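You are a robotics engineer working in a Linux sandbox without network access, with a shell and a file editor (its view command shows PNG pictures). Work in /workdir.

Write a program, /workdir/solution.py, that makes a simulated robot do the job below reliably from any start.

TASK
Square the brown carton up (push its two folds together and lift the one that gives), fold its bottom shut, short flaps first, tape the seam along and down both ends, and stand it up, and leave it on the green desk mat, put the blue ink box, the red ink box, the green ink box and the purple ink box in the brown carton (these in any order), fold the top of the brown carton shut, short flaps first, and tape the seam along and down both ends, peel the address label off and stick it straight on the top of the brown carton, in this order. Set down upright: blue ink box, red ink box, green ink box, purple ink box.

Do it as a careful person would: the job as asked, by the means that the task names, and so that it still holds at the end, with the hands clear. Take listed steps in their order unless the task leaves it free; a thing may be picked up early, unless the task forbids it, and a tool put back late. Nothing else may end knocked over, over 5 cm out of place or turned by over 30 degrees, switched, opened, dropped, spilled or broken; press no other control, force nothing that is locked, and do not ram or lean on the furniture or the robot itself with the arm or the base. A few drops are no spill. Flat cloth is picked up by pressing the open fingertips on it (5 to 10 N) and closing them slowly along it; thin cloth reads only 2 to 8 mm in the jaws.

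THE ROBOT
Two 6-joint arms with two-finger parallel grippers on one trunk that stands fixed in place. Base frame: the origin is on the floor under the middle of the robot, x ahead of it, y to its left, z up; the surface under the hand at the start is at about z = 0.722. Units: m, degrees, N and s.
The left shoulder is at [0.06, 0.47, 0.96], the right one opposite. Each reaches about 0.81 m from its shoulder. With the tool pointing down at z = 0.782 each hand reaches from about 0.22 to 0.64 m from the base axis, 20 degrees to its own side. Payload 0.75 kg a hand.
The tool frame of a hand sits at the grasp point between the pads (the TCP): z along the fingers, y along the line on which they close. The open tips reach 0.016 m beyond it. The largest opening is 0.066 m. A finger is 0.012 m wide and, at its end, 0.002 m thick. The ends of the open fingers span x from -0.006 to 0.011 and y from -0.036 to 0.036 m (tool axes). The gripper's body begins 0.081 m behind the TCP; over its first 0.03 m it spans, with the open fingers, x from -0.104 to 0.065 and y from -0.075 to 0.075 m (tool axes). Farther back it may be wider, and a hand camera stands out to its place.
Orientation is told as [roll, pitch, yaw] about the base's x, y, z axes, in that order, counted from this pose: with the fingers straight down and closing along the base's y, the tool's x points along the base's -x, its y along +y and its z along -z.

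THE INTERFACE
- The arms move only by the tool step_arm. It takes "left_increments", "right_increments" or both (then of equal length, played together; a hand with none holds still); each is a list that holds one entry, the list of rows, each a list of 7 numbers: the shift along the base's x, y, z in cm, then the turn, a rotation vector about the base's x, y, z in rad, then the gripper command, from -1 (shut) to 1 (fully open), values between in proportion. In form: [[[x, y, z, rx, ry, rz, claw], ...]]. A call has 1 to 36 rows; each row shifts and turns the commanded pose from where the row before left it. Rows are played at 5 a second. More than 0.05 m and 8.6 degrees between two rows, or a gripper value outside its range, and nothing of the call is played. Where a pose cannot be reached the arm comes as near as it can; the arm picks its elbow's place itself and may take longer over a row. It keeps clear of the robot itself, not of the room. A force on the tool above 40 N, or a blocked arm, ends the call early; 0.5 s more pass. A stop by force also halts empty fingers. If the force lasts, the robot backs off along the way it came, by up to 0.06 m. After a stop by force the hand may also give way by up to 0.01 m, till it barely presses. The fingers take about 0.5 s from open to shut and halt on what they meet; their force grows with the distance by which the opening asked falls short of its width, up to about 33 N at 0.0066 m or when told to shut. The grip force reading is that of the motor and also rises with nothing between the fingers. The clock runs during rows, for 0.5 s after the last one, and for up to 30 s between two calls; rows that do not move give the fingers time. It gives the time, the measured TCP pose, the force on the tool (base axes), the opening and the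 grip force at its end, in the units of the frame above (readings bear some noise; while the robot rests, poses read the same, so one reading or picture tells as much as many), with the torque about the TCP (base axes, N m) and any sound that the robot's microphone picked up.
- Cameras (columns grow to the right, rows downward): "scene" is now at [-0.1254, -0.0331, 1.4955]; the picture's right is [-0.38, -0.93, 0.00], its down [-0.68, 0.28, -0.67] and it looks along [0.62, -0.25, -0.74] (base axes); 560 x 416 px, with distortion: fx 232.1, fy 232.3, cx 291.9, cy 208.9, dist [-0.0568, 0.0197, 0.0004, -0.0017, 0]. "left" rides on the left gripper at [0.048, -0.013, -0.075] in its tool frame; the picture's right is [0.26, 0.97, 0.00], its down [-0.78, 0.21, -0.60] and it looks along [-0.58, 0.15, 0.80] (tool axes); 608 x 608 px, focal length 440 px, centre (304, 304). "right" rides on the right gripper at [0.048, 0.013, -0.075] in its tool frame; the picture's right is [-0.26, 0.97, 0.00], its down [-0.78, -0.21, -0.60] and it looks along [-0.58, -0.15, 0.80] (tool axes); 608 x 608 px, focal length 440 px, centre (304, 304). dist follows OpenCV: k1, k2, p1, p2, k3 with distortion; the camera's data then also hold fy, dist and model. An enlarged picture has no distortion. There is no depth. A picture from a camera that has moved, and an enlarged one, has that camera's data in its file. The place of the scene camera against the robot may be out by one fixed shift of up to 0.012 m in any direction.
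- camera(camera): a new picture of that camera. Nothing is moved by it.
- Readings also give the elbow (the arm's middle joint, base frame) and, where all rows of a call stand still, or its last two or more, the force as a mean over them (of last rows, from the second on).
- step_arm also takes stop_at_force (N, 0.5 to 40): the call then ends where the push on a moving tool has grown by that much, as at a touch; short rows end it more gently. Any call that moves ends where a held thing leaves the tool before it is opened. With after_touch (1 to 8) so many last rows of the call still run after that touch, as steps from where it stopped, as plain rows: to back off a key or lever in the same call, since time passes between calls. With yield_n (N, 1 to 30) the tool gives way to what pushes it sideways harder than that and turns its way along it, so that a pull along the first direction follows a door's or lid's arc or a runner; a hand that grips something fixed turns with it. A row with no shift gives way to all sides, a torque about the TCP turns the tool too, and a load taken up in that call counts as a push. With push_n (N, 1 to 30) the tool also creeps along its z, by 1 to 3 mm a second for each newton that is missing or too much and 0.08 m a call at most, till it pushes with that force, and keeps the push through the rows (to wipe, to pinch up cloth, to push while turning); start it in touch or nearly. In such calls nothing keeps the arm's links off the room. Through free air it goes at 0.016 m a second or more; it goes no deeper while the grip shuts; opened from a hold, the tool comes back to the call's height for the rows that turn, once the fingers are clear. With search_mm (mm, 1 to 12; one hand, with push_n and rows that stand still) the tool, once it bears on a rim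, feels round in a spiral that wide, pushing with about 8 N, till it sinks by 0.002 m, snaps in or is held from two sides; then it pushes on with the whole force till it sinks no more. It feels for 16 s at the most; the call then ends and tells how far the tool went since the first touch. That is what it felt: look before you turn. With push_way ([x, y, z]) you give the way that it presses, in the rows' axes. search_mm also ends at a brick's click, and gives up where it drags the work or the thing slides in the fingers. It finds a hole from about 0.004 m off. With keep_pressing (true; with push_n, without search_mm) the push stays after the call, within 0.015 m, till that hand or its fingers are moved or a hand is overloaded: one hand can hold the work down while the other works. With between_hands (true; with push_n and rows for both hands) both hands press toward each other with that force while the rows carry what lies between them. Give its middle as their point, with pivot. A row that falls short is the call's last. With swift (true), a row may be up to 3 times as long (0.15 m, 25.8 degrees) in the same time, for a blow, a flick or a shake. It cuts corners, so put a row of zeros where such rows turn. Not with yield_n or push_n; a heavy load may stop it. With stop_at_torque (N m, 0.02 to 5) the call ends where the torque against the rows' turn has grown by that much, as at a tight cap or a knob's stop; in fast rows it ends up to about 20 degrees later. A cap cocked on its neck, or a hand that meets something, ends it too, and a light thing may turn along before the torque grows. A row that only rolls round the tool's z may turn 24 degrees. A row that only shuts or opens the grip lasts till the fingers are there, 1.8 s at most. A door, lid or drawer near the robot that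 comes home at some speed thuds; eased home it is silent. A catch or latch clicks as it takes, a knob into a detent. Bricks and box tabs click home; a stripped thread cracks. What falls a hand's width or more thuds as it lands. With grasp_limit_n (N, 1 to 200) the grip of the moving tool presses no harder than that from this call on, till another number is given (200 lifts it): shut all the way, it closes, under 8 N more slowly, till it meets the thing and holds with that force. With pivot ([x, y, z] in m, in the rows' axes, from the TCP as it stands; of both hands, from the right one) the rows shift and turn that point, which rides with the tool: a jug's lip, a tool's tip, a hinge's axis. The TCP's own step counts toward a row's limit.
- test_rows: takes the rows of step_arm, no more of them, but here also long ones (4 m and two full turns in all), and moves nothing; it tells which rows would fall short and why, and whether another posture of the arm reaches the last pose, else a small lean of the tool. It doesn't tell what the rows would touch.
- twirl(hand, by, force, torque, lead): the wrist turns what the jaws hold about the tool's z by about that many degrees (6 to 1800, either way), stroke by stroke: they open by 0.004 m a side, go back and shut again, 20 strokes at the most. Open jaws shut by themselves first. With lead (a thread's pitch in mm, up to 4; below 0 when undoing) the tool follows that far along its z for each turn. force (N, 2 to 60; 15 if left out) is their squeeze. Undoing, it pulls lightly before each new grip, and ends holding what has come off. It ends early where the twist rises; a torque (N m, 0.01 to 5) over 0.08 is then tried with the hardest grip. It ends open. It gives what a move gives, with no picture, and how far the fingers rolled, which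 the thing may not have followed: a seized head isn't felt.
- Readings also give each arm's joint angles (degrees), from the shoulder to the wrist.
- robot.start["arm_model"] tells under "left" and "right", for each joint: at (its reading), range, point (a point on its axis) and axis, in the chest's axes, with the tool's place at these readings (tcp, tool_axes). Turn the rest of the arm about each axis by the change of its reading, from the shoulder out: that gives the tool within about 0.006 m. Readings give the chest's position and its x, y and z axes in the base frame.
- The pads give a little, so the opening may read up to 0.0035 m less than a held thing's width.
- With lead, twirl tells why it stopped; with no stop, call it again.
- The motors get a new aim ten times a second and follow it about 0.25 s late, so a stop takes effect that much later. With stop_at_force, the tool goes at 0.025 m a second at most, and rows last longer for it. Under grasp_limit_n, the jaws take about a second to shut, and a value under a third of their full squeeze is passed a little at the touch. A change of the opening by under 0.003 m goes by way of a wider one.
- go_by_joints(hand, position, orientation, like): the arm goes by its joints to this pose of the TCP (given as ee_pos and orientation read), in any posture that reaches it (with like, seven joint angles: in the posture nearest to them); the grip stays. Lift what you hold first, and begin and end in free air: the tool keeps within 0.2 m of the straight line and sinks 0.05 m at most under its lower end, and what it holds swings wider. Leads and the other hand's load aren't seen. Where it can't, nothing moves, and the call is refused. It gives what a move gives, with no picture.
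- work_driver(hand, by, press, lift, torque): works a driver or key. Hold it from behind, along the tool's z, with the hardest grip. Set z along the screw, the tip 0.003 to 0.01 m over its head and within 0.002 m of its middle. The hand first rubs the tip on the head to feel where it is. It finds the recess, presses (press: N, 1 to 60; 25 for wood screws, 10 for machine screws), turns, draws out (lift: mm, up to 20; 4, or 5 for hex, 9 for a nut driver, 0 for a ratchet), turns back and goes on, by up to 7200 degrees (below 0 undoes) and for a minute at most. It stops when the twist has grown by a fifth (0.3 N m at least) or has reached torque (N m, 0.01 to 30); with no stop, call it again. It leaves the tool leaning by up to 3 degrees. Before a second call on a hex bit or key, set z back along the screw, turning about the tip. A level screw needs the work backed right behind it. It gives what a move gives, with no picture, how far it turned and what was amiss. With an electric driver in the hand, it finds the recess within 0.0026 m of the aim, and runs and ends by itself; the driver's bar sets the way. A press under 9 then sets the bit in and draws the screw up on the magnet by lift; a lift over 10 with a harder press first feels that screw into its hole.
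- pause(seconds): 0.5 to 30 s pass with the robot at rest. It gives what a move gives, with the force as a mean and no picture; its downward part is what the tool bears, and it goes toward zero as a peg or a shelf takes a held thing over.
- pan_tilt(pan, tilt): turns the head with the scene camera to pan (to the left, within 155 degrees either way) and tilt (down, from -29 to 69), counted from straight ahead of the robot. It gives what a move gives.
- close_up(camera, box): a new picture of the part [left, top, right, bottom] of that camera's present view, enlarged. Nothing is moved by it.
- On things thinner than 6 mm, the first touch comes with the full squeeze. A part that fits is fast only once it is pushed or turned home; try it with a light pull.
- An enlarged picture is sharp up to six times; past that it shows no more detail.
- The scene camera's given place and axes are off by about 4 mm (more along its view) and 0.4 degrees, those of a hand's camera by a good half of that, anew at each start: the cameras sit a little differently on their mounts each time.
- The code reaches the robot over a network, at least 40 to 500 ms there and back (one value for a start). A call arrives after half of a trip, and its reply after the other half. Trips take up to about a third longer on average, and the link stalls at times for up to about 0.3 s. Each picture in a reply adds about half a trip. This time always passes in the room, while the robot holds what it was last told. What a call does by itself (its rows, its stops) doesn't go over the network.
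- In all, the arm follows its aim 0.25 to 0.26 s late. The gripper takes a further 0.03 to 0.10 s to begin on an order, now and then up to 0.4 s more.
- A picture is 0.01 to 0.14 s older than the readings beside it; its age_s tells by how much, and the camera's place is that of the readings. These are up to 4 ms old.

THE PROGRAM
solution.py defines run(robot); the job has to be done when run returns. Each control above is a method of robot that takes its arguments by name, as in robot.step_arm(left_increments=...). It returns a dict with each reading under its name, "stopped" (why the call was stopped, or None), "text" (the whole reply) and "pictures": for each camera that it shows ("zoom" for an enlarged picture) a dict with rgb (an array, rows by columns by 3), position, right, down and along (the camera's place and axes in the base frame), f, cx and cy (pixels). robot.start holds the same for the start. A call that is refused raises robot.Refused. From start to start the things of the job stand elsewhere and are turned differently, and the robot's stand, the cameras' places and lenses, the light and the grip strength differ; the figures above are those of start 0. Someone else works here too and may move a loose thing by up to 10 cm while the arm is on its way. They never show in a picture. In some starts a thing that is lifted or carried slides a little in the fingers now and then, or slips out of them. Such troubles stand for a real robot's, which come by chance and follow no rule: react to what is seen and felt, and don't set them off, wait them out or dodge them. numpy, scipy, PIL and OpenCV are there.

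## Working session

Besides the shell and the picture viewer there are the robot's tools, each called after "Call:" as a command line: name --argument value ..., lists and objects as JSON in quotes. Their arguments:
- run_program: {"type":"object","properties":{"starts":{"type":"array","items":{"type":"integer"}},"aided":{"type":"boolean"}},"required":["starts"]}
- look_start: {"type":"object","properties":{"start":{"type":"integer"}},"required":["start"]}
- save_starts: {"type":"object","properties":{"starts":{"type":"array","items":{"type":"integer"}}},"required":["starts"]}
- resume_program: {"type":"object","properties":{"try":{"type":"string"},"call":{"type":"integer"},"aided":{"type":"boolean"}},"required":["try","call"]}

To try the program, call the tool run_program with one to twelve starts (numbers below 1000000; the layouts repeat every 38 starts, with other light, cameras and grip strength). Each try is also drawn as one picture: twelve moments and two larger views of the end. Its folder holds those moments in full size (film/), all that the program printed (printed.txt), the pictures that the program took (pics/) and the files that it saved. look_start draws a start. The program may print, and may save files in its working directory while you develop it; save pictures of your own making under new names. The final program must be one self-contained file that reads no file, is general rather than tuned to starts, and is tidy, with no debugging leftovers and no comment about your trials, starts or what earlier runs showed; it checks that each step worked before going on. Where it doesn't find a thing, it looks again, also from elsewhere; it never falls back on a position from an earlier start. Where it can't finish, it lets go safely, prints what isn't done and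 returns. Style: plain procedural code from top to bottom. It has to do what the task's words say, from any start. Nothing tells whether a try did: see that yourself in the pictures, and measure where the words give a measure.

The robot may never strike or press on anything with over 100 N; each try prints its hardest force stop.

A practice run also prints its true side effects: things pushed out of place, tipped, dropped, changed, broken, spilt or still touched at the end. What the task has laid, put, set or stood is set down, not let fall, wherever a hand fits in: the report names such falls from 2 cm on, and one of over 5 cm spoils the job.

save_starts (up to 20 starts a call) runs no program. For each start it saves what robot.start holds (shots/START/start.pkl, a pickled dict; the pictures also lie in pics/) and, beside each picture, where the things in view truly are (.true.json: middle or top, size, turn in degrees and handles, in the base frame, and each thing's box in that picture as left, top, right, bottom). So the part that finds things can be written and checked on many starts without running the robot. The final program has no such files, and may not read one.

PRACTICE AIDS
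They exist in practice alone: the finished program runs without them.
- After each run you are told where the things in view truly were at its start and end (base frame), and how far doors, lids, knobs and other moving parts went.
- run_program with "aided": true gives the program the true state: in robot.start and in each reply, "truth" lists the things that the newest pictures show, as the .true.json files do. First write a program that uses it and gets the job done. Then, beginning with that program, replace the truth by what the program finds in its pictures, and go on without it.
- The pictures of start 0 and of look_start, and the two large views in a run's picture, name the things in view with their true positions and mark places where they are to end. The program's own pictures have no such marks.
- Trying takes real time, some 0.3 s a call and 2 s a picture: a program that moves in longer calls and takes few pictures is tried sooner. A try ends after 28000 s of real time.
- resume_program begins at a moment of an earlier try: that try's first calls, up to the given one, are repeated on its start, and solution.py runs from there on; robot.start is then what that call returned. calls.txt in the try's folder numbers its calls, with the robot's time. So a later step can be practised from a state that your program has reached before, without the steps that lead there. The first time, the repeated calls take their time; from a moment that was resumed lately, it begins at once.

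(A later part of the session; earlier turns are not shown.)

```bash
cd /workdir && cat src/70_tape.py src/75_pack.py src/80_label.py src/90_run.py
```

```text
# ---------------------------------------------------------------- taping

# The fingertips' place and the tool's axes in the gun's axes: the lifted gun swings until its handle rests on the hand.
GUN_GRIP, GUN_HOLD = np.array([-0.046, -0.018, -0.02]), leaning(0, 48.5, 180)
ROLLER_RADIUS = 0.012


def path_to_gun(hand, lean, swing):
    R, p = W.gun.R @ leaning(swing, lean, 180), W.gun.p + W.gun.R @ (GUN_GRIP + 0.001 * Z)
    return [pose(p + 0.085 * Z, R, 0.055), pose(p + 0.045 * Z, R), pose(p)]


def holds_gun():
    return 0.015 < jaw_gap("right") < 0.032


def seat_gun():
    """Lift the gun in a light grip, so that it swings until its handle rests on the hand; then grip it hard."""
    shift("right", 0.17 * Z, speed=0.05)
    set_jaws("right", 0.0, grasp_limit_n=200)
    debug("gun")


def take_gun():
    choices = [(lean, swing) for swing in (0, 5, -5, 10, -10) for lean in (22, 12, 32, 0)]
    for _ in range(3):
        above, near, down = get_ready("take the tape gun", path_to_gun, {"right": choices},
                                      lambda: see_gun(W.gun.p), ["desk"], ["gun"], False)["right"]
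        move("right", near)
        settle("right")
        if move("right", down, speed=0.05, rest=1):
            set_jaws("right", 0.0, rest=5, grasp_limit_n=14)
            if holds_gun():
                balls = np.array([(*(ROLL + 0.027 * heading(yaw)), 0.033) for yaw in range(0, 360, 60)]
                                 + [(0.115, -0.033, 0, 0.036), (-0.09, -0.017, 0, 0.02), (-0.14, -0.017, 0, 0.02)])
                balls[:, :3] = (balls[:, :3] - GUN_GRIP) @ GUN_HOLD
                W.arm["right"].load = Record(mass=0.4, centre=(0.03 * X - GUN_GRIP) @ GUN_HOLD, balls=balls,
                                             contact=(ROLLER - GUN_GRIP) @ GUN_HOLD)
                del W.blocks["gun"]
                return seat_gun()
            set_jaws("right", above.gap)
        move("right", above)
    raise Stuck("the tape gun cannot be gripped")


def put_gun_back():
    """Stand the gun on its nose and lower the handle, which turns in the fingers."""
    def path_of(hand, lean, swing):
        down = path_to_gun(hand, lean, swing)
        ahead, slopes = W.gun.R @ heading(swing), np.linspace(48 - lean, 3, 6)
        arc = [down[2].p + 0.19 * ((1 - cos(slope)) * ahead + sin(slope) * Z) for slope in slopes]
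        return [pose(p, down[0].R, 0.0) for p in (arc[0] + 0.06 * Z, *arc, down[2].p + 0.002 * Z)]

    choices = [(lean, swing) for swing in (0, 7, -7, 14, -14) for lean in (32, 22, 12, 0)]
    ways = choose(path_of, {"right": choices}, ["desk"], move_inks=False)
    if not (ways and go_to_start(ways)):
        raise Stuck("the tape gun cannot be put back")
    move("right", *path_of("right", *ways["right"].choice), speed=0.04, rest=1)
    debug("gun")
    W.arm["right"].load = None
    move("right", pose(gap=0.022), pose(gap=0.03), pose(gap=0.055), rest=2)
    shift("right", 0.085 * Z)
    know_gun(W.gun)
    see_gun(W.gun.p)


def on_seam(along, height):
    """The place that far along the seam from the carton's right end, and that high over its shut flaps."""
    return W.carton.p + (OUTSIDE[0] / 2 - along) * seam_of(W.carton) + (OUTSIDE[2] / 2 + height) * Z


def roller_at(along, height, tilt):
    """The hand's pose with the middle of the gun's roller there, and the handle tilted forward."""
    forward = -seam_of(W.carton)
    gun = turn(np.cross(Z, forward), tilt) @ np.column_stack([-Z, -forward, np.cross(Z, forward)])
    return pose(on_seam(along, height) + gun @ (GUN_GRIP - ROLLER), gun @ GUN_HOLD, 0.0)


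def roll_tape(path, push):
    """Press the roller on and roll it along the path."""
    beyond = bear_on("right", path[0], push)
    debug("tape")
    went = len(path) == 1 or move("right", *(pose(aim.p + beyond, aim.R) for aim in path[1:]), speed=0.03, spin_speed=15, rest=1)
    if len(path) > 1: debug("tape")
    if not (went and holds_gun()):
        raise Stuck("the tape gun does not roll")


def hold_flaps_shut():
    """Press both long flaps flat with the left hand's open fingers, one on either side of the seam."""
    def path_of(hand, lean, roll):
        R = leaning(yaw_of(seam_of(W.carton)), lean, roll)
        return [pose(on_seam(0.1, height), R, OPEN) for height in (0.08, 0.055, 0.005)]

    choices = [(lean, roll) for roll in (0, 180) for lean in (50, 44, 57)]
    _, near, down = get_ready("hold the flaps", path_of, {"left": choices}, lambda: see_carton(LONG), ignore=CARTON)["left"]
    move("left", near)
    settle("left")
    bear_on("left", down, -32 * Z)
    W.carton.flaps[upper_end(W.carton)] = 90
    know_carton(W.carton)
    debug("tape")


def hold_carton_down():
    """Press on the middle of the carton's top from its far side with the left hand."""
    def path_of(hand, along, swing, lean):
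        R, p = leaning(yaw_of(seam_of(W.carton)) - swing, lean), on_seam(along, 0.005)
        p = p + 0.015 * np.cross(Z, seam_of(W.carton))
        return [pose(p + 0.04 * Z - 0.1 * R[:, 2], R, 0.0), pose(p + 0.02 * Z), pose(p)]

    choices = [(along, swing, lean) for along in (0.11, 0.09, 0.07) for swing in (70, 60, 80, 50) for lean in (58, 52, 65)]
    _, near, down = get_ready("hold the carton", path_of, {"left": choices}, lambda: None, CARTON, move_inks=False)["left"]
    move("left", near)
    bear_on("left", down, -28 * Z)


def tape_strokes(first, last):
    """The gun's strokes, with these tilts at the two ends: each has its way through the air and its way on the card."""
    r, end = ROLLER_RADIUS, OUTSIDE[0] + ROLLER_RADIUS
    strokes = [([(-0.03, 0.02, first + 15), (-0.03, -0.062, first)], [(0.017 - r, -0.062, first), (0.017 - r, -0.006, first)]),
               ([(-0.018, -0.004, first), (-0.015, 0.025, first + 5), (0.014, 0.025, first + 5)], [(0.014, r, first + 5)]),
               ([(0.01, 0.026, first + 5), (0.032, 0.026, 0)], [(0.032, r, 0), (0.055, r, 0)]),
               ([], [(0.055, r, 0), (0.1, r, 5), (0.15, r, 20), (0.198, r, last)]),
               ([(end + 0.008, 0.022, last), (end + 0.008, -0.013, last)], [(end - 0.01, -0.013, last), (end - 0.01, -0.05, last)])]
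    return [[[roller_at(*place) for place in part] for part in stroke] for stroke in strokes]


def lay_tape():
    """Roll the tape up the carton's right end, over the edge, along the seam and down the left end."""
    def path_of(hand, *tilts):
        return [aim for stroke in tape_strokes(*tilts) for part in stroke for aim in part]

    choices = [(first, last) for last in (55, 50, 62) for first in (-5, 1, 6)]
    ways = choose(path_of, {"right": choices}, CARTON, ["arm"], False)
    if not (ways and go_to_start(ways)):
        raise Stuck("the tape gun does not reach the seam")
    along = seam_of(W.carton)
    for number, (through_air, on_card) in enumerate(tape_strokes(*ways["right"].choice)):
        if number == 3:  # From here on the tape holds the flaps shut.
            ease_off("left")
            park("left")
        if number == 4:
            hold_carton_down()
        if through_air:
            relax("right")
            move("right", *through_air, speed=0.05)
        if number == 0:
            settle("right")
        roll_tape(on_card, {0: -7 * along, 4: 7 * along}.get(number, -11 * Z))


def shows_tape(view, places):
    """Whether there is tape, which is more orange than the card beside it, at all these places of the seam."""
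    across = np.cross(Z, seam_of(W.carton))
    points = np.array([[on_seam(*place) + side * across for side in (-0.048, -0.008, 0.008, 0.048)] for place in places])
    orange = sample(view.hue[..., 0] - view.hue[..., 1], project(view, points))
    debug("orange", I(100 * (orange[:, 1:3].min(1) - orange[:, ::3].mean(1))))
    return (orange[:, 1:3].min(1) > orange[:, ::3].mean(1) + 0.15).all()


def is_taped():
    """Look at the seam and the left end from the head, and at the right end from the right hand."""
    def path_of(hand, swing, lean, roll):
        R = leaning(yaw_of(-seam_of(W.carton)) - swing, lean, roll)
        return [pose(looking_at(hand, on_seam(0, -0.02), R, 0.24) + 0.02 * Z, R, OPEN)]

    choices = [(swing, *stance) for swing in (25, 40, 55) for stance in ((10, 0), (0, 0), (70, 180), (60, 180))]
    get_ready("look at the tape", path_of, {"right": choices}, lambda: see_carton(LONG), move_inks=False)
    return (shows_tape(hand_look("right"), [(0, -0.012), (0, -0.028)])
            & shows_tape(look(W.carton.p, 0.18), [(along, 0) for along in np.linspace(0.012, 0.198, 14)]
                         + [(OUTSIDE[0], -0.012), (OUTSIDE[0], -0.028)]))


def tape_seam():
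    for _ in range(4):
        try:
            hold_flaps_shut()
            take_gun()
            lay_tape()
        except Stuck as trouble:
            print("Taping is broken off:", trouble); debug("orange", trouble)
        ease_off("right")
        ease_off("left")
        park("left")
        put_gun_back()
        if is_taped():
            return
    raise Stuck("the tape does not cover the seam")
# ---------------------------------------------------------------- packing

def drag_carton(place, yaw):
    """Pinch a long flap of the open carton and draw it to that place, with its seam along yaw."""
    def path_of(hand, side, lean, roll):
        hinge, out, up = hinge_of(W.carton, TOP, side)
        seam = yaw_of(seam_of(W.carton))
        grip, R = hinge + (FLAP - 0.016) * up + CARD_THICKNESS / 2 * out, leaning(seam, lean, roll)
        stations = [(at_height(t * (place - W.carton.p), 0), turn(Z, t * (yaw - seam))) for t in np.linspace(0, 1, 5)]
        return [pose(grip + 0.05 * Z, R, 0.035)] + [pose(W.carton.p + by + spin @ (grip - W.carton.p), spin @ R) for by, spin in stations]

    for _ in range(4):
        if dist(W.carton.p[:2], place[:2]) < 0.01 and abs(yaw_of(seam_of(W.carton)) - yaw) < 4:
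            return
        goal = resting(W.carton, place, turn(Z, yaw - yaw_of(seam_of(W.carton))) @ W.carton.R)
        make_room(footprint(goal), 0.03)
        choices = [(side, lean, roll) for lean in (0, -20, 20) for side in LONG for roll in (0, 180)]
        _, down, *onward = get_ready("draw the carton round", path_of, {"right": choices}, see_carton, ignore=CARTON)["right"]
        move("right", down, speed=0.06)
        set_jaws("right", 0.0)
        move("right", *onward, speed=0.04, spin_speed=15, rest=1)
        debug("carry")
        set_jaws("right", 0.035)
        shift("right", 0.07 * Z)
        know_carton(goal)
        see_carton()
    raise Stuck("the carton does not follow")


def handiest_ink(names):
    names = sorted(names, key=lambda name: W.inks[name].p[1])
    return max(names, key=lambda name: (can_take_ink("right", name, (0,)) > 0.3, can_take_ink("left", name) > 0.3))


def spread_flaps():
    """Bend the top flaps outward, so that a hand fits between them; first move the ink boxes that they would cut off."""
    spread = Record(**{**vars(W.carton), "flaps": np.array([[90] * 4, [-55] * 4])})
    if W.spot[1] - W.mat[1] > 0.05:
        names = set(INKS)
        while names:
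            name = handiest_ink(names)
            bring_ink(name, "right", (0,), panels(spread))
            names.remove(name)
    else:
        make_room(footprint(spread), 0.04)
    fold_flaps(SHORT, -85, -36)
    fold_flaps(LONG, -105, -50)


def pack_ink(name):
    """Stand an ink box in a free quarter of the carton."""
    for _ in range(3):
        bring_ink(name, "right", (0,))
        take_ink("right", name, (0,))
        see_carton()
        seam, floor = seam_of(W.carton), MAT_Z + 2 * CARD_THICKNESS
        places = [at_height(W.carton.p + along * seam + across * np.cross(Z, seam), floor + INK[2] / 2)
                  for across in (0.027, -0.027) for along in (-0.041, 0.041)]
        place = next(p for p in places if all(dist(p, W.inks[packed].p) > 0.035 for packed in W.packed))
        if set_ink_down("right", name, [(place, yaw_of(seam) + yaw, 0.17) for yaw in (90, -90, 80, -80, 100, -100, 0, 180)]):
            W.packed.append(name)
            return see_ink(name, place, hand="right")
        see_ink(name, place)
    raise Stuck("the %s ink box keeps slipping" % name)


def pack_inks():
    while len(W.packed) < len(INKS):
        pack_ink(handiest_ink(set(INKS) - set(W.packed)))


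def slide_onto_mat():
    """Push the shut carton by its left end until it is wholly on the mat."""
    def path_of(hand, lean, roll):
        seam = seam_of(W.carton)
        length = min(np.arange(0, 0.1, 0.004), key=lambda by: max(overhang(W.carton.p + by * seam, yaw_of(seam)), -0.012))
        p = on_seam(OUTSIDE[0], -0.04)
        return [pose(p - 0.03 * seam + 0.04 * Z, leaning(yaw_of(seam), lean, roll), OPEN), pose(p - 0.02 * seam), pose(p + length * seam)]

    for _ in range(3):
        if overhang(W.carton.p, yaw_of(seam_of(W.carton))) < -0.003:
            return
        choices = [(lean, roll) for roll in (0, 180) for lean in (49, 56, 42, 35)]
        path = get_ready("slide the carton", path_of, {"left": choices}, see_carton, ignore=CARTON)["left"]
        move("left", *path, speed=0.04)
        move("left", path[1], path[0])
        know_carton(placed(W.carton, [*(path[2].p - on_seam(OUTSIDE[0], 0))[:2], 0]))
        see_carton()
    raise Stuck("the carton juts out over the mat")
# ---------------------------------------------------------------- the label

LABEL_GRIP = 0.032  # The fingertips hold the label this far from its middle.


def peel_label():
    """Pinch the end of the label that juts out from its feeder, and draw it off."""
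    def path_of(hand, lean, roll, swing):
        inward = W.label.R[:, 0]
        R, p = leaning(yaw_of(inward) + swing, lean, roll), W.label.p - LABEL_GRIP * inward
        return [pose(p - 0.03 * inward + 0.06 * Z, R, 0.03), pose(p - 0.025 * inward, R), pose(p),
                pose(p - 0.025 * inward + 0.006 * Z, gap=0.0), pose(p - 0.035 * inward + 0.1 * Z)]

    choices = [(lean, roll, 0) for lean in (72, 66, 60) for roll in (90, -90)]
    _, near, there, *off = get_ready("peel the label", path_of, {"left": choices}, lambda: see_label(W.label.p), ["label"])["left"]
    move("left", near)
    settle("left")
    move("left", there, speed=0.03)
    debug("label")
    move("left", pose(gap=0.015), pose(gap=0.005), pose(gap=0.0), rest=4)
    debug("label")
    move("left", *off, speed=0.03)
    debug("label")
    balls = np.array(grid((-0.015, 0.015), (0,), (0.01, 0.035, 0.06), 0.02))
    W.arm["left"].load = Record(mass=0.0, centre=np.zeros(3), balls=balls, contact=np.zeros(3))
    del W.blocks["label"]


def on_label(along, height):
    """The place that far from the middle of where the label belongs toward the carton's right end, and that high."""
    return on_seam(OUTSIDE[0] / 2 - along, height) + 0.02 * W.carton.R[:, 1]


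def label_over_carton(guess):
    """The label, as the head sees it in front of the carton's top; None if it is not there."""
    view = look(guess.p, 0.12)
    paper = solid(view, (view.kind == WHITE) & (view.light > 0.6), guess.p, 0.016)
    top = draw(view, [on_seam(OUTSIDE[0] / 2, 0) + rectangle(INSIDE) @ W.carton.R.T], paper.shape) > 0
    label, quality = fit_thing(shape_matcher(view, paper & top, of_kind(view, CARD, TAPE), 1.0), label_faces, [guess], 0.006)
    debug("label", f"{mm(label.p - guess.p)} y{wrap(yaw_of(label.R[:, 0]) - yaw_of(guess.R[:, 0])):.1f} q {quality.seen:.2f} {quality.wrong:.2f}")
    return label if quality.seen > 0.5 and quality.wrong < 0.1 else None


def lay_label():
    """Lay the label on the carton, free end first; the left hand still holds the other end."""
    def path_of(hand, lean):
        R, length = leaning(yaw_of(seam_of(W.carton)), lean, roll), LABEL[0] / 2 + LABEL_GRIP
        arc = [on_label(LABEL[0] / 2 - length * cos(slope), length * sin(slope) + 0.004) for slope in (40, 27, 14, 0)]
        return [pose(p, R, 0.0) for p in (arc[0] + 0.025 * Z, *arc)]

    roll = 90 * np.sign(W.arm["left"].R[2, 1] * leaning(0, 90, 90)[2, 1])
    path = get_ready("lay the label", path_of, {"left": [(62,), (57,), (66,)]}, see_carton, CARTON)["left"]
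    move("left", path[0])
    settle("left")
    debug("label")
    sloping = turn(Z, yaw_of(seam_of(W.carton))) @ turn(Y, 36)
    label_over_carton(Record(p=where("left")[0] + LABEL_GRIP * sloping[:, 0], R=sloping))
    for aim in path[1:]:
        move("left", aim, speed=0.025)
        debug("label")
    W.arm["left"].push = -0.5 * Z


def press_label():
    """Press the label on from its free end to the held one, which the left hand lets go on the way."""
    def path_of(hand, lean, swing, roll):
        R = leaning(yaw_of(seam_of(W.carton)) + swing, lean, roll)
        return [pose(on_label(0.034, height), R, 0.0) for height in (0.06, 0.012, 0.003)]

    def dab(along):
        relax("right")
        move("right", pose(at_height(W.arm["right"].p, on_label(0, 0.014)[2])), pose(on_label(along, 0.014)), speed=0.05)
        bear_on("right", pose(on_label(along, 0.002)), -14 * Z)
        debug("label")

    choices = [(lean, swing, roll) for swing in (130, 110, 90) for lean in (25, 35) for roll in (0, 180)]
    get_ready("press the label", path_of, {"right": choices}, lambda: None, CARTON)
    settle("right")
    for along in (0.034, 0.017, 0.0):
        dab(along)
    relax("left")
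    p = W.arm["left"].p
    move("left", pose(p + 0.004 * Z, gap=0.01), rest=2)
    debug("label")
    move("left", pose(p + 0.004 * Z - 0.04 * seam_of(W.carton)), speed=0.02)
    debug("label")
    W.arm["left"].load = None
    ease_off("left")
    park("left")
    for along in (-0.017, -0.034):
        dab(along)
    ease_off("right")
    park("right")
    debug("label")
    label_over_carton(Record(p=on_label(0, 0), R=turn(Z, yaw_of(seam_of(W.carton)))))
# ---------------------------------------------------------------- the job

def shut_bottom():
    place = np.array([min(W.spot[0], 0.44), max(W.spot[1], -0.12), MAT_Z])
    stand_carton(BOTTOM, place)
    fold_flaps(SHORT, 160, 75)
    carry(place, TAPING_YAW)
    fold_flaps(LONG, 90, 42)


def stand_up():
    stand_carton(TOP, np.array([np.clip(W.spot[0], W.mat[0] - 0.04, W.mat[0] + 0.04), *W.mat[1:]]))
    drag_carton(W.spot, TAPING_YAW)


def shut_top():
    fold_flaps(SHORT, 130, 60)
    fold_flaps(LONG, 90, 42)


def run(robot):
    pass
```

```bash
cd /workdir && cat dev/harness.py; cat tools/lg.sh tools/ov.sh tools/ed.py tools/build.py; cat solution.py
```

```text
import sys,pickle,glob,time,os
os.environ.setdefault('OPENBLAS_NUM_THREADS','1')
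for _f in sorted(glob.glob('/workdir/src/*.py')): exec(compile(open(_f).read(),_f,'exec'))
if 'run' in globals(): run_all=run
from PIL import Image
np.set_printoptions(legacy='1.25',precision=3,suppress=True,linewidth=200)
D=Record(n=0,k=0,truth={},log=sys.stdout,hist=[])
def L(*a,**k): print(*a,file=D.log,flush=True,**k)
def I(v): return ' '.join(str(int(round(x))) for x in np.ravel(v))
def mm(v): return I(np.array(v)*1000)
class Proxy:
    def __init__(s,r): s._r=r; s.start=r.start; s.Refused=r.Refused
    def __getattr__(s,name):
        def f(**kw):
            D.n+=1; r=getattr(s._r,name)(**kw)
            if 'truth' in r: D.now={t['name']:t for t in r['truth']}; D.truth={**D.truth,**D.now}
            if 'left_ee_pos' in r:
                ex=[l for l in r['text'].split('\n') if not l.startswith(('clock','left_','right_','chest','head','left joints','right joints','stops so'))]
                if ex: L('  !!',D.n,name,' / '.join(ex)[:220])
            return r
        return f
def state():
    s={k:v for k,v in vars(W).items() if k!='robot'}; s['head']=slim(W.head)
    if 'backdrop' in s: s['backdrop']=Record(view=slim(W.backdrop.view),brown=W.backdrop.brown)
    return s
def mark(name):
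    wait(0.5)
    pickle.dump((D.n,state()),open(f'mark_{name}.pkl','wb')); L('== mark',name,'call',D.n,'t',W.reading['clock'])
def load(run,name):
    if isinstance(name,int):
        ms=glob.glob(f'/workdir/runs/{run}*/mark_*.pkl')
        if ms: vars(W).update(pickle.load(open(ms[0],'rb'))[1])
        D.n,st=name,pickle.load(open(glob.glob(f'/workdir/runs/{run}*/s*_{name}_*.pkl')[0],'rb'))[2]
    else: D.n,st=pickle.load(open(glob.glob(f'/workdir/runs/{run}*/mark_{name}.pkl')[0],'rb'))
    vars(W).update(st)
    D.run,D.n0=run,D.n; W.heard=[]
    for a in W.arm.values():
        vars(a).setdefault('push',np.zeros(3))
        if a.load: vars(a.load).setdefault('contact',np.array([-.167,-.0315,.088]))
def begin(robot,run=None,name=None):
    D.log=open('log.txt','w'); P=Proxy(robot)
    if run: load(run,name)
    for f in sorted(glob.glob(f'/workdir/runs/{run}*/s*.pkl')):
        if int(f.split('/')[-1].split('_')[1])<=D.n: D.truth.update(pickle.load(open(f,'rb'))[1])
    D.now={t['name']:t for t in robot.start.get('truth',[])}; D.truth.update(D.now)
    W.robot=P; return P
def slim(v): return Record(**{k:x for k,x in vars(v).items() if k in('rgb','p','R','f','centre','dist')})
def keep(view,tag=''):
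    D.k+=1; nm=f"s{D.k:02d}_{D.n}_{tag}"; Image.fromarray(view.rgb).save(nm+'.png')
    pickle.dump((slim(view),D.truth,state(),D.now),open(nm+'.pkl','wb')); return view
def zoom(c,r=0.2,tag=''): return keep(_look(np.array(c),r),tag)
def cam(h): return keep(hand_look(h),h)
def st(*hands,tag=''):
    for h in hands or HANDS:
        p,R=where(h); a=W.arm[h]
        L(D.n,tag,h[0],'p',mm(p),'e',mm(p-a.p),'|',I(np.degrees(to_rotvec(R@a.R.T))),'F',I(force(h)),'g',round(jaw_gap(h)*1000,1),*(('P',I(a.push)) if a.push.any() else ()))
def tw(p):
    "truth point -> my frame"
    m=np.array([round((W.mat[0]-.02)/.05)*.05+.02,round((W.mat[1]-.01)/.05)*.05+.01,MAT_Z])
    return W.mat+turn(Z,W.mat_yaw)@(np.array(p)-m)
def tcarton():
    T=D.now; c=T.get('brown carton')
    L('   C',c and (mm(tw(c['centre'])),int(c['yaw']),c['tilt']),' '.join(''.join(w[0] for w in k.split()[2:])+str(round(t['now'],1 if 'wall' in k else None)) for k,t in sorted(T.items()) if 'now' in t and abs(t['now'])>0.5))
def wall(): 
    T=D.now
    for k in ('left','right'):
        if f'brown carton {k} wall' in T: return T[f'brown carton {k} wall']['now']
    return 180-T['brown carton back wall']['now'] if 'brown carton back wall' in T else -1
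def touch_z(h,top,bottom,step=0.001):
    "lower in small steps; return model z of contact"
    p=W.arm[h].p.copy(); p[2]=top; move(h,pose(p),speed=0.05,rest=1); f0=force(h)[2]
    while p[2]>bottom:
        p=p-step*Z; move(h,pose(p),rest=1)
        if force(h)[2]>f0+4: break
    st(h,tag='touch'); return where(h)[0][2]
def tipof(R,way): # offset of the centre when the finger on the other side is at 0
    y=R[:,1]*np.sign(R[:,1]@way); return 0.033*y
def flat():
    c=D.truth['brown carton']; a=c['yaw']; u=heading(a)
    O=tw(c['centre']); O[2]=0.722
    return a,u,heading(a+90),O-0.1*u,O+0.1*u,O+0.24*u
ROLLER_=np.array([0.139,-0.0505,0])
def tgun():
    g=D.now.get('red tape gun')
    if not g: return L('no gun')
    p,R=where('right'); c=(tw(g['centre'])-p)@R; hd=(tw(g['handles'][0])-p)@R
    d=c-hd; beta=np.degrees(np.arctan2(d[2],-d[0])); tw_=np.degrees(np.arcsin(d[1]/np.linalg.norm(d)))-10.8
    L('   G centre',mm(c),'beta',round(beta),'twist',round(tw_),[ (k,{a:b for a,b in t.items() if a not in('name','box')}) for k,t in D.truth.items() if 'tape' in k and 'gun' not in k])
    return c,beta
def gtool(roller,tilt,t):
    c,beta=W.g; Rtg=np.array([(-cos(beta),0,sin(beta)),(0,1,0),(-sin(beta),0,-cos(beta))]).T
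    Rg=turn(np.cross(Z,t),tilt)@np.column_stack([-Z,-t,np.cross(Z,t)])
    R=Rg@Rtg.T
    return pose(roller-Rg@ROLLER_-R@c,R)
def tbox(T=None,show=True):
    "true carton pose: columns u, e2 (to front wall), h (bottom->top)"
    T=T or D.now; th=90
    for k,f in (('left',lambda a:a),('right',lambda a:a),('back',lambda a:180-a)):
        if f'brown carton {k} wall' in T: th=f(T[f'brown carton {k} wall']['now'])
    d=cos(th)*X-sin(th)*Y; n=sin(th)*X+cos(th)*Y
    mid={'front':-.07*d+.002*Y,'back':.07*d-.002*Y,'right':.1*X+.002*n,'left':-.1*X-.002*n}
    a,b,fl=[],[],{}
    for k,m in mid.items():
        t=T.get('brown carton' if k=='front' else f'brown carton {k} wall')
        if t: a.append(m); b.append(tw(t['centre']))
        for e,s in (('bottom',-1),('top',1)):
            t=T.get(f'brown carton {k} {e} flap')
            if t: a.append(m+s*(.0555 if k in('front','back') else .0518)*Z); b.append(tw(t['pivot'])); fl[k[0]+e[0]]=t['now']
    if len(a)<3: return None
    a,b=np.array(a),np.array(b); R=Rotation.align_vectors(b-b.mean(0),a-a.mean(0))[0].as_matrix(); c=b.mean(0)-R@a.mean(0)
    if show: L('   B',mm(c),'yaw',round(yaw_of(R[:,0]),1),'up',np.round(np.degrees(np.arcsin(R[2]))).astype(int),'skew',round(th,1),' '.join(k+str(round(v)) for k,v in sorted(fl.items(),key=lambda kv:kv[0][::-1]) if abs(v)>0.5),*[(k,{a:b for a,b in t.items() if a not in('name','box')}) for k,t in T.items() if 'tape' in k and 'gun' not in k])
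    return Record(c=c,R=R,skew=th,flaps=fl)
def clamp_R(way,out,lean):
    "fingers press along way; wrist offset toward out"
    z=sin(lean)*way-cos(lean)*out
    return frame(z,x=-out)
def gun_in_hand():
    g=D.now.get('red tape gun')
    if not g: return None
    p,R=where('right'); c=(tw(g['centre'])-p)@R; d=c-(tw(g['handles'][0])-p)@R
    beta=np.degrees(np.arctan2(d[2],d[0])); tw_=np.degrees(np.arcsin(-d[1]/np.linalg.norm(d)))-10.8
    Rtg=leaning(0,beta,180).T@turn(Z,tw_)
    return p+R@c,R@Rtg,f"grip {mm(-c@Rtg)} b{beta:.0f} tw{tw_:.0f} gap {1000*jaw_gap('right'):.1f}/{W.reading['right_grip_force']:.0f}N"
def troller(E,t):
    "true roller place (along, across, up) from edge E, and tilt"
    g=gun_in_hand()
    if not g: return L('   no gun')
    c,Rg,s=g; r=c+Rg@ROLLER_-E; w=np.cross(Z,t)
    L('   roller',mm([r@t,r@w,r[2]]),'tilt',round(np.degrees(np.arctan2(-Rg[:,0]@t,-Rg[2,0]))),s)
def true_carton(T=None):
    b=tbox(T,False)
    if b is None: return None
    fl=np.array([[b.flaps.get(k+e,np.nan) for k in 'rflb'] for e in 'bt'])
    slant=.14*heading(-b.skew)
    return Record(p=b.c-b.R@(slant/2+.07*Y),R=b.R,skew=b.skew,flaps=fl)
def carton_error(c,T=None):
    t=true_carton(T)
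    if t is None: return 'no truth'
    e=upper_end(c); same=c.R[:,0]@t.R[:,0]>0; tf=t.flaps if same else np.roll(t.flaps,2,1)
    F=lambda a:' '.join('-' if np.isnan(x) else str(round(x)) for x in a)
    return f"err {mm(c.p-t.p)} y{wrap(yaw_of(c.R[:,0])-yaw_of(t.R[:,0]),180):.1f} t{np.degrees(np.arccos(min(1,c.R[:,2]@t.R[:,2]))):.0f} skew {c.skew:.0f}/{t.skew:.0f} flaps {F(c.flaps[e])} / {F(tf[e])} ({F(tf[1-e])})"
def posture_for(hand, *path):
    """The joint angles at the first way point from which the whole path goes best, or None."""
    best, best_score = None, -np.inf
    for q in postures(hand, path[0].p, path[0].R):
        start = {hand: Record(p=path[0].p, R=path[0].R, gap=0.0, q=q)}
        steps = straight_steps({hand: path}, 0.1, 30.0, start)
        if steps is None:
            continue
        angles = np.array([step[0] for step in steps[hand]])
        if np.abs(angles[:, 4]).min() < 10:
            continue
        wrist_room = min((angles - JOINT_LOW)[:, 3:].min(), (JOINT_HIGH - angles)[:, 3:].min())
        score = 20 * min(wrist_room, 12) - abs(q[3])
        if score > best_score:
            best, best_score = q, score
    return best


def approach(hand, *path, speed=0.18):
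    """Travel to the first way point, in a posture from which the others can be reached."""
    q = posture_for(hand, *path)
    if q is None:
        raise Stuck("a place is out of the %s arm's reach" % hand)
    return travel(hand, q, path[0].gap, speed)


def debug(tag,pic=True):
    if not isinstance(pic,bool): return L(D.n,tag,pic)
    if tag in D.tags:
        if tag=='label':
            keep(_look(W.arm['left'].p if W.arm['left'].p[1]<.3 else W.carton.p+.06*Z,0.13),tag); t=D.now.get('address label')
            return L(D.n,'label',t and f"{mm(tw(t['centre']))} y{t['yaw']+90} t{t['tilt']} z {mm(t['foot_top_z'])}",*[f"{h[0]} e {mm(where(h)[0]-W.arm[h].p)} F {I(force(h))} |" for h in HANDS])
        if tag=='gun': keep(_look(W.arm['right'].p,0.22),tag); return L(D.n,'gun',(gun_in_hand() or '  -')[2])
        if pic: keep(_look(W.carton.p+.05*Z*(tag=='tape'),0.22),tag)
        if tag=='tape' and pic and W.arm['right'].load: troller(on_seam(0,0),-seam_of(W.carton))
        b=true_carton(); F=lambda a:' '.join('-' if np.isnan(x) else str(round(x)) for x in a)
        L(D.n,tag,*[f"{h[0]} e {mm(where(h)[0]-W.arm[h].p)} F {I(force(h))} |" for h in HANDS],b and f"{mm(b.p)} y{yaw_of(b.R[:,0]):.0f} up {I(np.degrees(np.arcsin(b.R[2])))} s{b.skew:.1f} {F(b.flaps[upper_end(b)]) if not is_lying(b) else ''}")
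D.tags=set(); _look=look
def _wrap(name,after):
    f=globals()[name]
    def g(*a,**k):
        t0=time.process_time(); r=f(*a,**k); D.dt=time.process_time()-t0; after(r,*a,**k); return r
    globals()[name]=g
def _err(th,name,per=360,off=0):
    t=D.now.get(name); return f"{name} {mm(th.p)} "+('' if not t else f"err {mm(th.p-tw(t['centre']))} y{wrap(yaw_of(th.R[:,0])-t['yaw']-off,per):.0f} tilt{t['tilt']}")
def _fmt(c): return ','.join(mm(x) if isinstance(x,np.ndarray) else '%.3g'%x for x in c)
def _chosen(r,path_of,choices,*a,**k):
    if sys._getframe(2).f_code.co_name not in('can_take_ink',): L(D.n,'choose',path_of.__qualname__.split('.')[0],r and ' '.join(f"{h[0]}({_fmt(w.choice)}) r{w.room:.2f}" for h,w in r.items()),'%.0fs'%D.dt)
    if sys._getframe(2).f_code.co_name=='get_ready' and (r is None or min(w.room for w in r.values())<.3): why(path_of,choices,*a,**k)
def _fitted(r,*a,**k): D.q=r[1]; D.fits=getattr(D,'fits',0)+1
def _seen(r,*a,**k): L(D.n,'carton',mm(W.carton.p[:2]),round(yaw_of(W.carton.R[:,0])),carton_error(W.carton),'q',I([100*D.q.seen,100*D.q.wrong,100*D.q.missed]),'x%d'%D.fits); D.fits=0
def trace():
    _wrap('look',lambda r,*a:keep(r)); _wrap('hand_look',lambda r,h:keep(r,h)); _wrap('choose',_chosen); _wrap('fit_carton',_fitted); _wrap('see_carton',_seen)
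    _wrap('see_ink',lambda r,n,*a,**k:L(D.n,_err(W.inks[n],n+' ink box',90)))
    _wrap('see_gun',lambda r,*a,**k:L(D.n,_err(W.gun,'red tape gun'))); _wrap('see_label',lambda r,*a:L(D.n,_err(W.label,'address label',360,90)))
    _wrap('bear_on',lambda r,*a:L(D.n,'bear',mm(r))); _wrap('feel_ground',lambda r,*a:L(D.n,'ground',{k[0]:round(v*1000,1) for k,v in r.items()}))
def steps(*todo):
    import traceback
    trace()
    for name,f in todo:
        try: f(); mark(name)
        except Exception as e: L('FAIL',repr(e),[f'{t.name}:{t.lineno}' for t in traceback.extract_tb(e.__traceback__) if t.name not in('g','steps','<lambda>')]); keep(_look(W.mat,.4),'fail'); return
def resume(robot,name,runs='*'):
    "find the mark whose readings match the robot's"
    best=[]
    for f in sorted(glob.glob(f'/workdir/runs/{runs}/mark_{name}.pkl')):
        r=pickle.load(open(f,'rb'))[1]['reading']
        if 'clock' in robot.start: best.append((round(abs(r['clock']-robot.start['clock'])/20+sum(np.abs(np.subtract(r[h+'_joint angles'],robot.start[h+'_joint angles'])).sum() for h in HANDS),2),-len(best),f.split('/')[-2]))
    P=begin(robot,min(best)[2],name); L('resumed',min(best)); return P
def why(path_of,choices,touching=(),ignore=(),*a,n=8,**k):
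    "what limits each choice"
    for hand in choices:
        out=[]
        for choice in choices[hand][:n]:
            path=path_of(hand,*choice); best=(-9,'reach')
            for q in postures(hand,path[0].p,path[0].R):
                s=straight_steps({hand:path},.15,50.,{hand:Record(q=q,**vars(path[0]))})
                if not s: best=max(best,(-8,'limit' if all(postures(hand,p.p,p.R if p.R is not None else path[0].R) for p in path) else 'reach')); continue
                s=s[hand]; A=np.array([x for x,_ in s]); j=np.minimum(A-JOINT_LOW,JOINT_HIGH-A).min(0)
                c=[(j.min()/8,'J%d'%(j.argmin()+1)),((A[:,2].min()-22)/12,'elbow'),((np.abs(A[:,4]).min()-8)/10,'wrist')]
                for nm,bl in W.blocks.items():
                    if nm not in ignore and nm not in W.inks: c.append((min(min(gap_to_blocks(arm_balls(hand,x,load=False),bl)/.012,9 if nm in touching else gap_to_blocks(arm_balls(hand,x,g),bl)/.008) for x,g in s),nm))
                best=max(best,min(c))
            out.append(f"({_fmt(choice)}){best[1]}"+('%.1f'%best[0] if best[0]>-8 else ''))
        L('   why',hand[0],*out)
def plan():
    return [('square',square_up),('up',lambda:stand_carton(BOTTOM,np.array([min(W.spot[0], 0.44), max(W.spot[1], -0.12), MAT_Z]))),('short',lambda:fold_flaps(SHORT,160,75)),('yaw',lambda:carry(np.array([min(W.spot[0], 0.44), max(W.spot[1], -0.12), MAT_Z]),TAPING_YAW)),('long',lambda:fold_flaps(LONG,90,42)),
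     ('tape',tape_seam),('stand',stand_up),('spread',spread_flaps),('pack',pack_inks),('short2',lambda:fold_flaps(SHORT,130,60)),('long2',lambda:fold_flaps(LONG,90,42)),('tape2',tape_seam),
     ('peel',peel_label),('lay',lay_label),('press',press_label),('slide',slide_onto_mat),('end',lambda:park(*HANDS))]
def part(after=None,upto='end'):
    p=plan(); n=[x[0] for x in p]
    return p[(n.index(after)+1 if after in n else 0):n.index(upto)+1]
#!/bin/bash
# lg.sh run_start [from-mark] [width]
f=$(ls -d /workdir/runs/$1* | tail -1)/log.txt
if [ -n "$2" ]; then sed -n "/== mark $2/,\$p" $f; else cat $f; fi | cut -c1-${3:-170}
for d in /workdir/runs/$1*; do echo "$(basename $d): $(grep '^== mark' $d/log.txt | awk '{printf "%s:%s@%d ", $3,$5,$7}')"; grep FAIL $d/log.txt | cut -c1-220; done; date
def sub(f,a,b,n=1):
    import glob
    f=glob.glob('/workdir/src/%s*'%f)[0] if len(f)==2 else f
    s=open(f).read(); assert s.count(a)>=1,(f,a); s=s.replace(a,b) if n==0 else s.replace(a,b,n); open(f,'w').write(s)
def between(f,a,b,new):
    import glob
    f=glob.glob('/workdir/src/%s*'%f)[0] if len(f)==2 else f
    s=open(f).read(); i=s.index(a); j=s.index(b,i+1) if b else len(s); open(f,'w').write(s[:i]+new+s[j:])
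import glob
def source(): return '\n\n'.join(open(f).read() for f in sorted(glob.glob('/workdir/src/*.py')))
if __name__=='__main__': open('/workdir/solution.py','w').write(source())
import sys; sys.path.insert(0,'/workdir/dev')
from harness import *
def run(robot):
    P=begin(robot); D.tags={'tape','label','flaps'}
    steps(('cal',lambda:wake_up(P)),('survey',survey),*part())
```

```bash
cd /workdir && bash tools/ov.sh 064; bash tools/lg.sh 064_start44 long 190 | sed -n '1,/== mark tape/p' | head -120
```

```text
064_start40: cal:59@121 survey:72@132 
FAIL Stuck('things keep moving before I can square the carton') ['square_up:128', 'squeeze_open:77', 'get_ready:97']
064_start44: cal:58@120 survey:71@132 square:142@282 up:164@329 short:199@403 yaw:218@439 long:264@555 tape:477@1070 stand:544@1232 spread:601@1359 pack:774@1791 short2:813@1872 
FAIL Stuck("the carton's flaps spring back") ['fold_flaps:60']
064_start46: cal:58@115 survey:71@125 square:128@243 up:148@284 short:181@352 yaw:201@389 long:228@442 tape:480@1065 stand:552@1226 spread:692@1563 pack:758@1703 short2:793@1763 
FAIL Stuck("the carton's flaps spring back") ['fold_flaps:60']
064_start52: cal:58@107 survey:71@117 square:127@220 up:148@265 short:180@334 yaw:202@373 long:229@432 tape:298@601 stand:364@755 spread:417@864 
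FAIL Stuck('a place is out of reach') ['pack_inks:69', 'pack_ink:60', 'set_ink_down:91', 'move:112', 'move_both:107']
064_start59: cal:59@115 survey:72@125 square:199@384 up:222@424 short:257@495 yaw:278@530 long:322@642 tape:595@1271 stand:665@1419 spread:784@1693 pack:859@1837 short2:896@1898 
FAIL ValueError('cannot convert float NaN to integer') ['fold_flaps:57', 'bend_flaps:39', 'debug:178', 'I:9', '<genexpr>:9']
064_start72: cal:60@105 survey:73@113 square:167@291 up:185@331 short:221@400 yaw:241@435 long:285@537 
FAIL Stuck('the tape does not cover the seam') ['tape_seam:189']
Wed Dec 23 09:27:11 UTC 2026
== mark long call 264 t 555.3
264 choose hold_flaps_shut l(50,0) r1.00 0s
267 carton 443 -81 -37 err -2 1 -1 y1.2 t0 skew 86/88 flaps 90 44 89 51 / 88 42 88 53 (- -1 - -) q 83 2 1 x1
273 bear 0 0 0
274 tape l e 2 1 1 F 1 -4 25 | r e 0 0 2 F 2 0 -1 | 446 -80 848 y-38 up 0 0 -90 s88.4 90 90 90 90
274 choose path_to_gun r(0,0) r1.00 0s
276 red tape gun 442 -451 749 err 0 1 0 y-1 tilt0
282 choose lay_tape r(-5,55) r1.00 0s
290 bear 0 0 0
   roller -17 7 -72 tilt 1 grip -51 -19 -23 b47 tw7 gap 22.9/33N
291 tape l e 2 1 2 F 0 0 25 | r e 2 -2 -2 F 19 2 -3 | 446 -80 848 y-38 up 0 0 -90 s88.4 90 90 90 90
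   roller -13 10 -16 tilt 1 grip -51 -19 -23 b47 tw6 gap 23.1/33N
293 tape l e 2 1 2 F -1 0 25 | r e -1 1 -3 F -9 -10 -9 | 446 -80 848 y-38 up 0 0 -90 s88.4 90 90 90 90
295 bear 0 0 0
   roller 10 12 13 tilt 0 grip -52 -18 -23 b47 tw-1 gap 21.6/32N
296 tape l e 3 1 2 F -1 0 24 | r e 1 -4 6 F 11 5 11 | 446 -80 848 y-38 up 0 0 -90 s88.4 91 90 90 90
298 bear 0 0 0
   roller 32 15 14 tilt 0 grip -52 -18 -24 b45 tw-1 gap 21.6/32N
299 tape l e 3 1 2 F 0 0 25 | r e 0 -2 6 F 9 5 10 | 446 -80 848 y-38 up 0 0 -90 s88.4 91 90 90 90
   roller 44 15 13 tilt 0 grip -53 -18 -24 b46 tw-1 gap 21.6/32N
301 tape l e 3 1 2 F -1 0 24 | r e 5 -9 7 F 10 4 11 | 446 -80 848 y-38 up 0 0 -90 s88.4 91 90 90 90
305 bear 0 0 0
   roller 48 21 14 tilt 0 grip -53 -18 -24 b44 tw-2 gap 21.6/32N
306 tape l e 1 0 0 F 6 -1 1 | r e 3 -8 7 F 5 1 6 | 445 -80 848 y-38 up 0 0 -90 s88.4 90 90 90 85
   roller 184 23 12 tilt 59 grip -51 -16 -24 b43 tw6 gap 22.9/33N
309 tape l e 0 0 0 F 3 1 1 | r e 5 -2 -7 F 0 -11 0 | 443 -81 849 y-38 up 1 0 -89 s88.4 90 90 90 84
309 choose hold_carton_down l(0.11,70,58) r1.00 0s
312 bear 0 0 0
315 bear 5 -4 0
   roller 219 23 -34 tilt 47 grip -54 -15 -25 b42 tw-8 gap 22.9/33N
316 tape l e 1 0 2 F 6 -5 26 | r e 1 0 2 F -5 20 -4 | 444 -81 848 y-38 up 0 0 -90 s88.4 93 53 92 90
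   roller 221 26 -70 tilt 47 grip -53 -15 -25 b41 tw-9 gap 23.1/33N
318 tape l e 1 0 2 F 5 -4 26 | r e 2 0 2 F -6 5 0 | 444 -81 848 y-38 up 0 0 -90 s88.4 93 53 92 90
323 choose put_gun_back r(0,0) r1.00 0s
329 red tape gun 457 -450 749 err -1 2 0 y-1 tilt0
329 choose is_taped r(25,10,0) r1.00 0s
332 carton 443 -84 -36 err 0 0 -1 y1.2 t0 skew 87/88 flaps 90 52 90 48 / 88 53 88 53 (0 - - -) q 90 3 1 x1
333 orange -2 0
334 orange 1 2 1 -2 -7 2 -47 -12 -12 -4 0 1 -11 -8 0 0
334 choose hold_flaps_shut l(50,0) r1.00 0s
337 carton 443 -83 -36 err 0 1 -1 y1.4 t0 skew 86/88 flaps 90 54 90 49 / 88 53 88 53 (- 2 - -) q 83 2 2 x1
340 bear 0 0 0
341 tape l e 0 0 1 F 1 -4 27 | r e 1 0 -1 F 3 -2 1 | 443 -83 848 y-38 up 0 0 -90 s88.4 90 90 90 90
341 choose path_to_gun r(0,0) r1.00 0s
343 red tape gun 458 -450 749 err -1 2 0 y-1 tilt0
352 choose lay_tape r(-5,55) r1.00 0s
361 bear 0 0 0
   roller -15 -5 -64 tilt 0 grip -44 -17 -17 b50 tw6 gap 22.9/33N
362 tape l e 0 0 2 F 0 0 28 | r e 1 -4 0 F 18 1 -2 | 443 -83 848 y-38 up 0 0 -90 s88.4 90 90 90 90
  !! 363 step_arm heard: rip, rip
   roller -14 -5 -9 tilt 0 grip -45 -18 -17 b50 tw5 gap 22.9/33N
364 tape l e 0 0 2 F -1 1 27 | r e 0 -3 0 F -8 -10 -10 | 443 -83 848 y-38 up 0 0 -90 s88.4 90 90 90 90
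  !! 366 step_arm heard: rip
366 bear 0 0 0
   roller 11 -1 13 tilt 1 grip -45 -17 -18 b49 tw-0 gap 21.6/32N
367 tape l e 0 0 2 F -1 0 28 | r e -1 -2 2 F 13 6 7 | 443 -83 848 y-38 up 0 0 -90 s88.4 90 90 90 90
  !! 369 step_arm heard: rip
369 bear 0 0 0
   roller 32 0 13 tilt 0 grip -45 -17 -17 b49 tw-1 gap 21.6/32N
370 tape l e 0 0 2 F 0 0 26 | r e -1 -3 1 F 10 5 7 | 443 -83 848 y-38 up 0 0 -90 s88.4 90 90 90 90
  !! 371 step_arm heard: rip
   roller 49 -1 14 tilt 1 grip -44 -17 -17 b49 tw-1 gap 21.6/32N
372 tape l e 0 0 2 F 0 1 26 | r e 2 -6 1 F 12 6 8 | 443 -83 848 y-38 up 0 0 -90 s88.4 90 90 90 90
376 bear 0 0 0
   roller 50 0 14 tilt 1 grip -45 -17 -17 b49 tw-1 gap 21.6/32N
377 tape l e 0 -2 0 F 5 1 3 | r e 0 -6 2 F 7 3 5 | 443 -83 848 y-38 up 0 0 -90 s88.4 90 90 90 90
  !! 378 step_arm heard: rip, rip, rip, rip
  !! 379 step_arm heard: rip, rip, rip
   roller 192 2 12 tilt 58 grip -45 -16 -18 b47 tw4 gap 22.6/33N
380 tape l e -1 -2 0 F 3 0 0 | r e 3 -1 -5 F 1 -12 0 | 443 -83 848 y-38 up 0 0 -90 s88.4 90 90 90 90
380 choose hold_carton_down l(0.11,70,58) r1.00 0s
383 bear 0 0 0
  !! 385 step_arm heard: rip
386 bear 7 -5 0
   roller 220 4 -27 tilt 48 grip -46 -15 -18 b46 tw-8 gap 23.4/33N
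387 tape l e 3 -2 3 F 7 -6 27 | r e 0 -1 4 F -4 18 -4 | 443 -83 848 y-38 up 0 0 -90 s88.4 91 90 91 90
  !! 388 step_arm heard: rip
   roller 219 3 -65 tilt 48 grip -46 -16 -18 b46 tw-8 gap 23.4/32N
389 tape l e 3 -1 2 F 5 -5 27 | r e 2 0 3 F -5 5 1 | 443 -83 848 y-38 up 0 0 -90 s88.4 91 90 91 90
394 choose put_gun_back r(0,7) r1.00 0s
  !! 395 step_arm heard: snap
400 red tape gun 466 -443 749 err -1 2 0 y-1 tilt0
400 choose is_taped r(25,10,0) r1.00 0s
403 carton 443 -83 -36 err -1 0 -1 y1.9 t0 skew 87/88 flaps 90 88 90 91 / 91 90 91 90 (0 - - -) q 78 2 2 x1
404 orange 30 24
405 orange 65 61 61 63 63 62 60 60 61 59 60 59 58 60 14 16
405 choose hold_flaps_shut l(50,0) r1.00 0s
408 carton 442 -83 -36 err -1 0 -1 y2.0 t0 skew 87/88 flaps 90 100 90 90 / 91 90 91 90 (- 1 - -) q 74 2 2 x1
410 bear 0 0 0
411 tape l e 1 1 2 F -2 1 27 | r e 1 -3 -2 F 2 -2 2 | 443 -84 848 y-38 up 0 0 -90 s88.4 91 90 91 90
411 choose path_to_gun r(0,0) r1.00 0s
414 red tape gun 465 -443 749 err -1 2 0 y-1 tilt0
422 choose lay_tape r(-5,55) r1.00 0s
431 bear 0 0 0
   roller -15 -1 -69 tilt 0 grip -51 -17 -20 b49 tw6 gap 22.9/33N
432 tape l e 2 0 2 F -2 1 27 | r e 3 -3 2 F 21 2 -3 | 443 -84 848 y-38 up 0 0 -90 s88.4 91 90 91 90
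  !! 433 step_arm heard: rip, rip
   roller -16 0 -14 tilt 1 grip -51 -18 -20 b48 tw6 gap 22.9/33N
434 tape l e 2 0 2 F -1 1 27 | r e 1 -1 2 F -8 -9 -9 | 443 -84 848 y-38 up 0 0 -90 s88.4 91 90 91 90
  !! 436 step_arm heard: rip
436 bear 0 0 0
   roller 9 5 14 tilt 1 grip -52 -17 -20 b47 tw-1 gap 21.6/32N
437 tape l e 2 0 2 F -1 0 26 | r e 1 -4 8 F 11 6 10 | 443 -84 848 y-38 up 0 0 -90 s88.4 91 90 91 90
  !! 439 step_arm heard: rip
439 bear 0 0 0
   roller 28 6 13 tilt 0 grip -53 -17 -20 b47 tw-1 gap 21.6/32N
440 tape l e 2 0 2 F 1 1 27 | r e 1 -4 8 F 11 6 10 | 443 -84 848 y-37 up 0 0 -90 s88.4 91 90 91 90
  !! 441 step_arm heard: rip
   roller 44 9 13 tilt 1 grip -53 -17 -20 b47 tw-1 gap 21.6/32N
442 tape l e 2 0 2 F 0 1 27 | r e 4 -9 8 F 11 4 10 | 443 -84 848 y-37 up 0 0 -90 s88.4 91 90 91 90
446 bear 0 0 0
   roller 45 7 14 tilt 1 grip -52 -17 -19 b47 tw-1 gap 21.6/32N
447 tape l e 0 1 -2 F 7 1 2 | r e 3 -9 8 F 6 2 5 | 443 -84 848 y-37 up 0 0 -90 s88.4 91 90 91 90
  !! 448 step_arm heard: rip, rip, rip, rip
  !! 449 step_arm heard: rip, rip
   roller 186 8 10 tilt 58 grip -52 -16 -20 b46 tw5 gap 22.9/33N
450 tape l e -1 0 -3 F 3 1 1 | r e 4 -1 -3 F 0 -11 0 | 443 -84 848 y-37 up 0 0 -90 s88.4 91 90 90 90
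450 choose hold_carton_down l(0.11,70,58) r1.00 0s
453 bear 0 0 0
  !! 455 step_arm heard: rip
```

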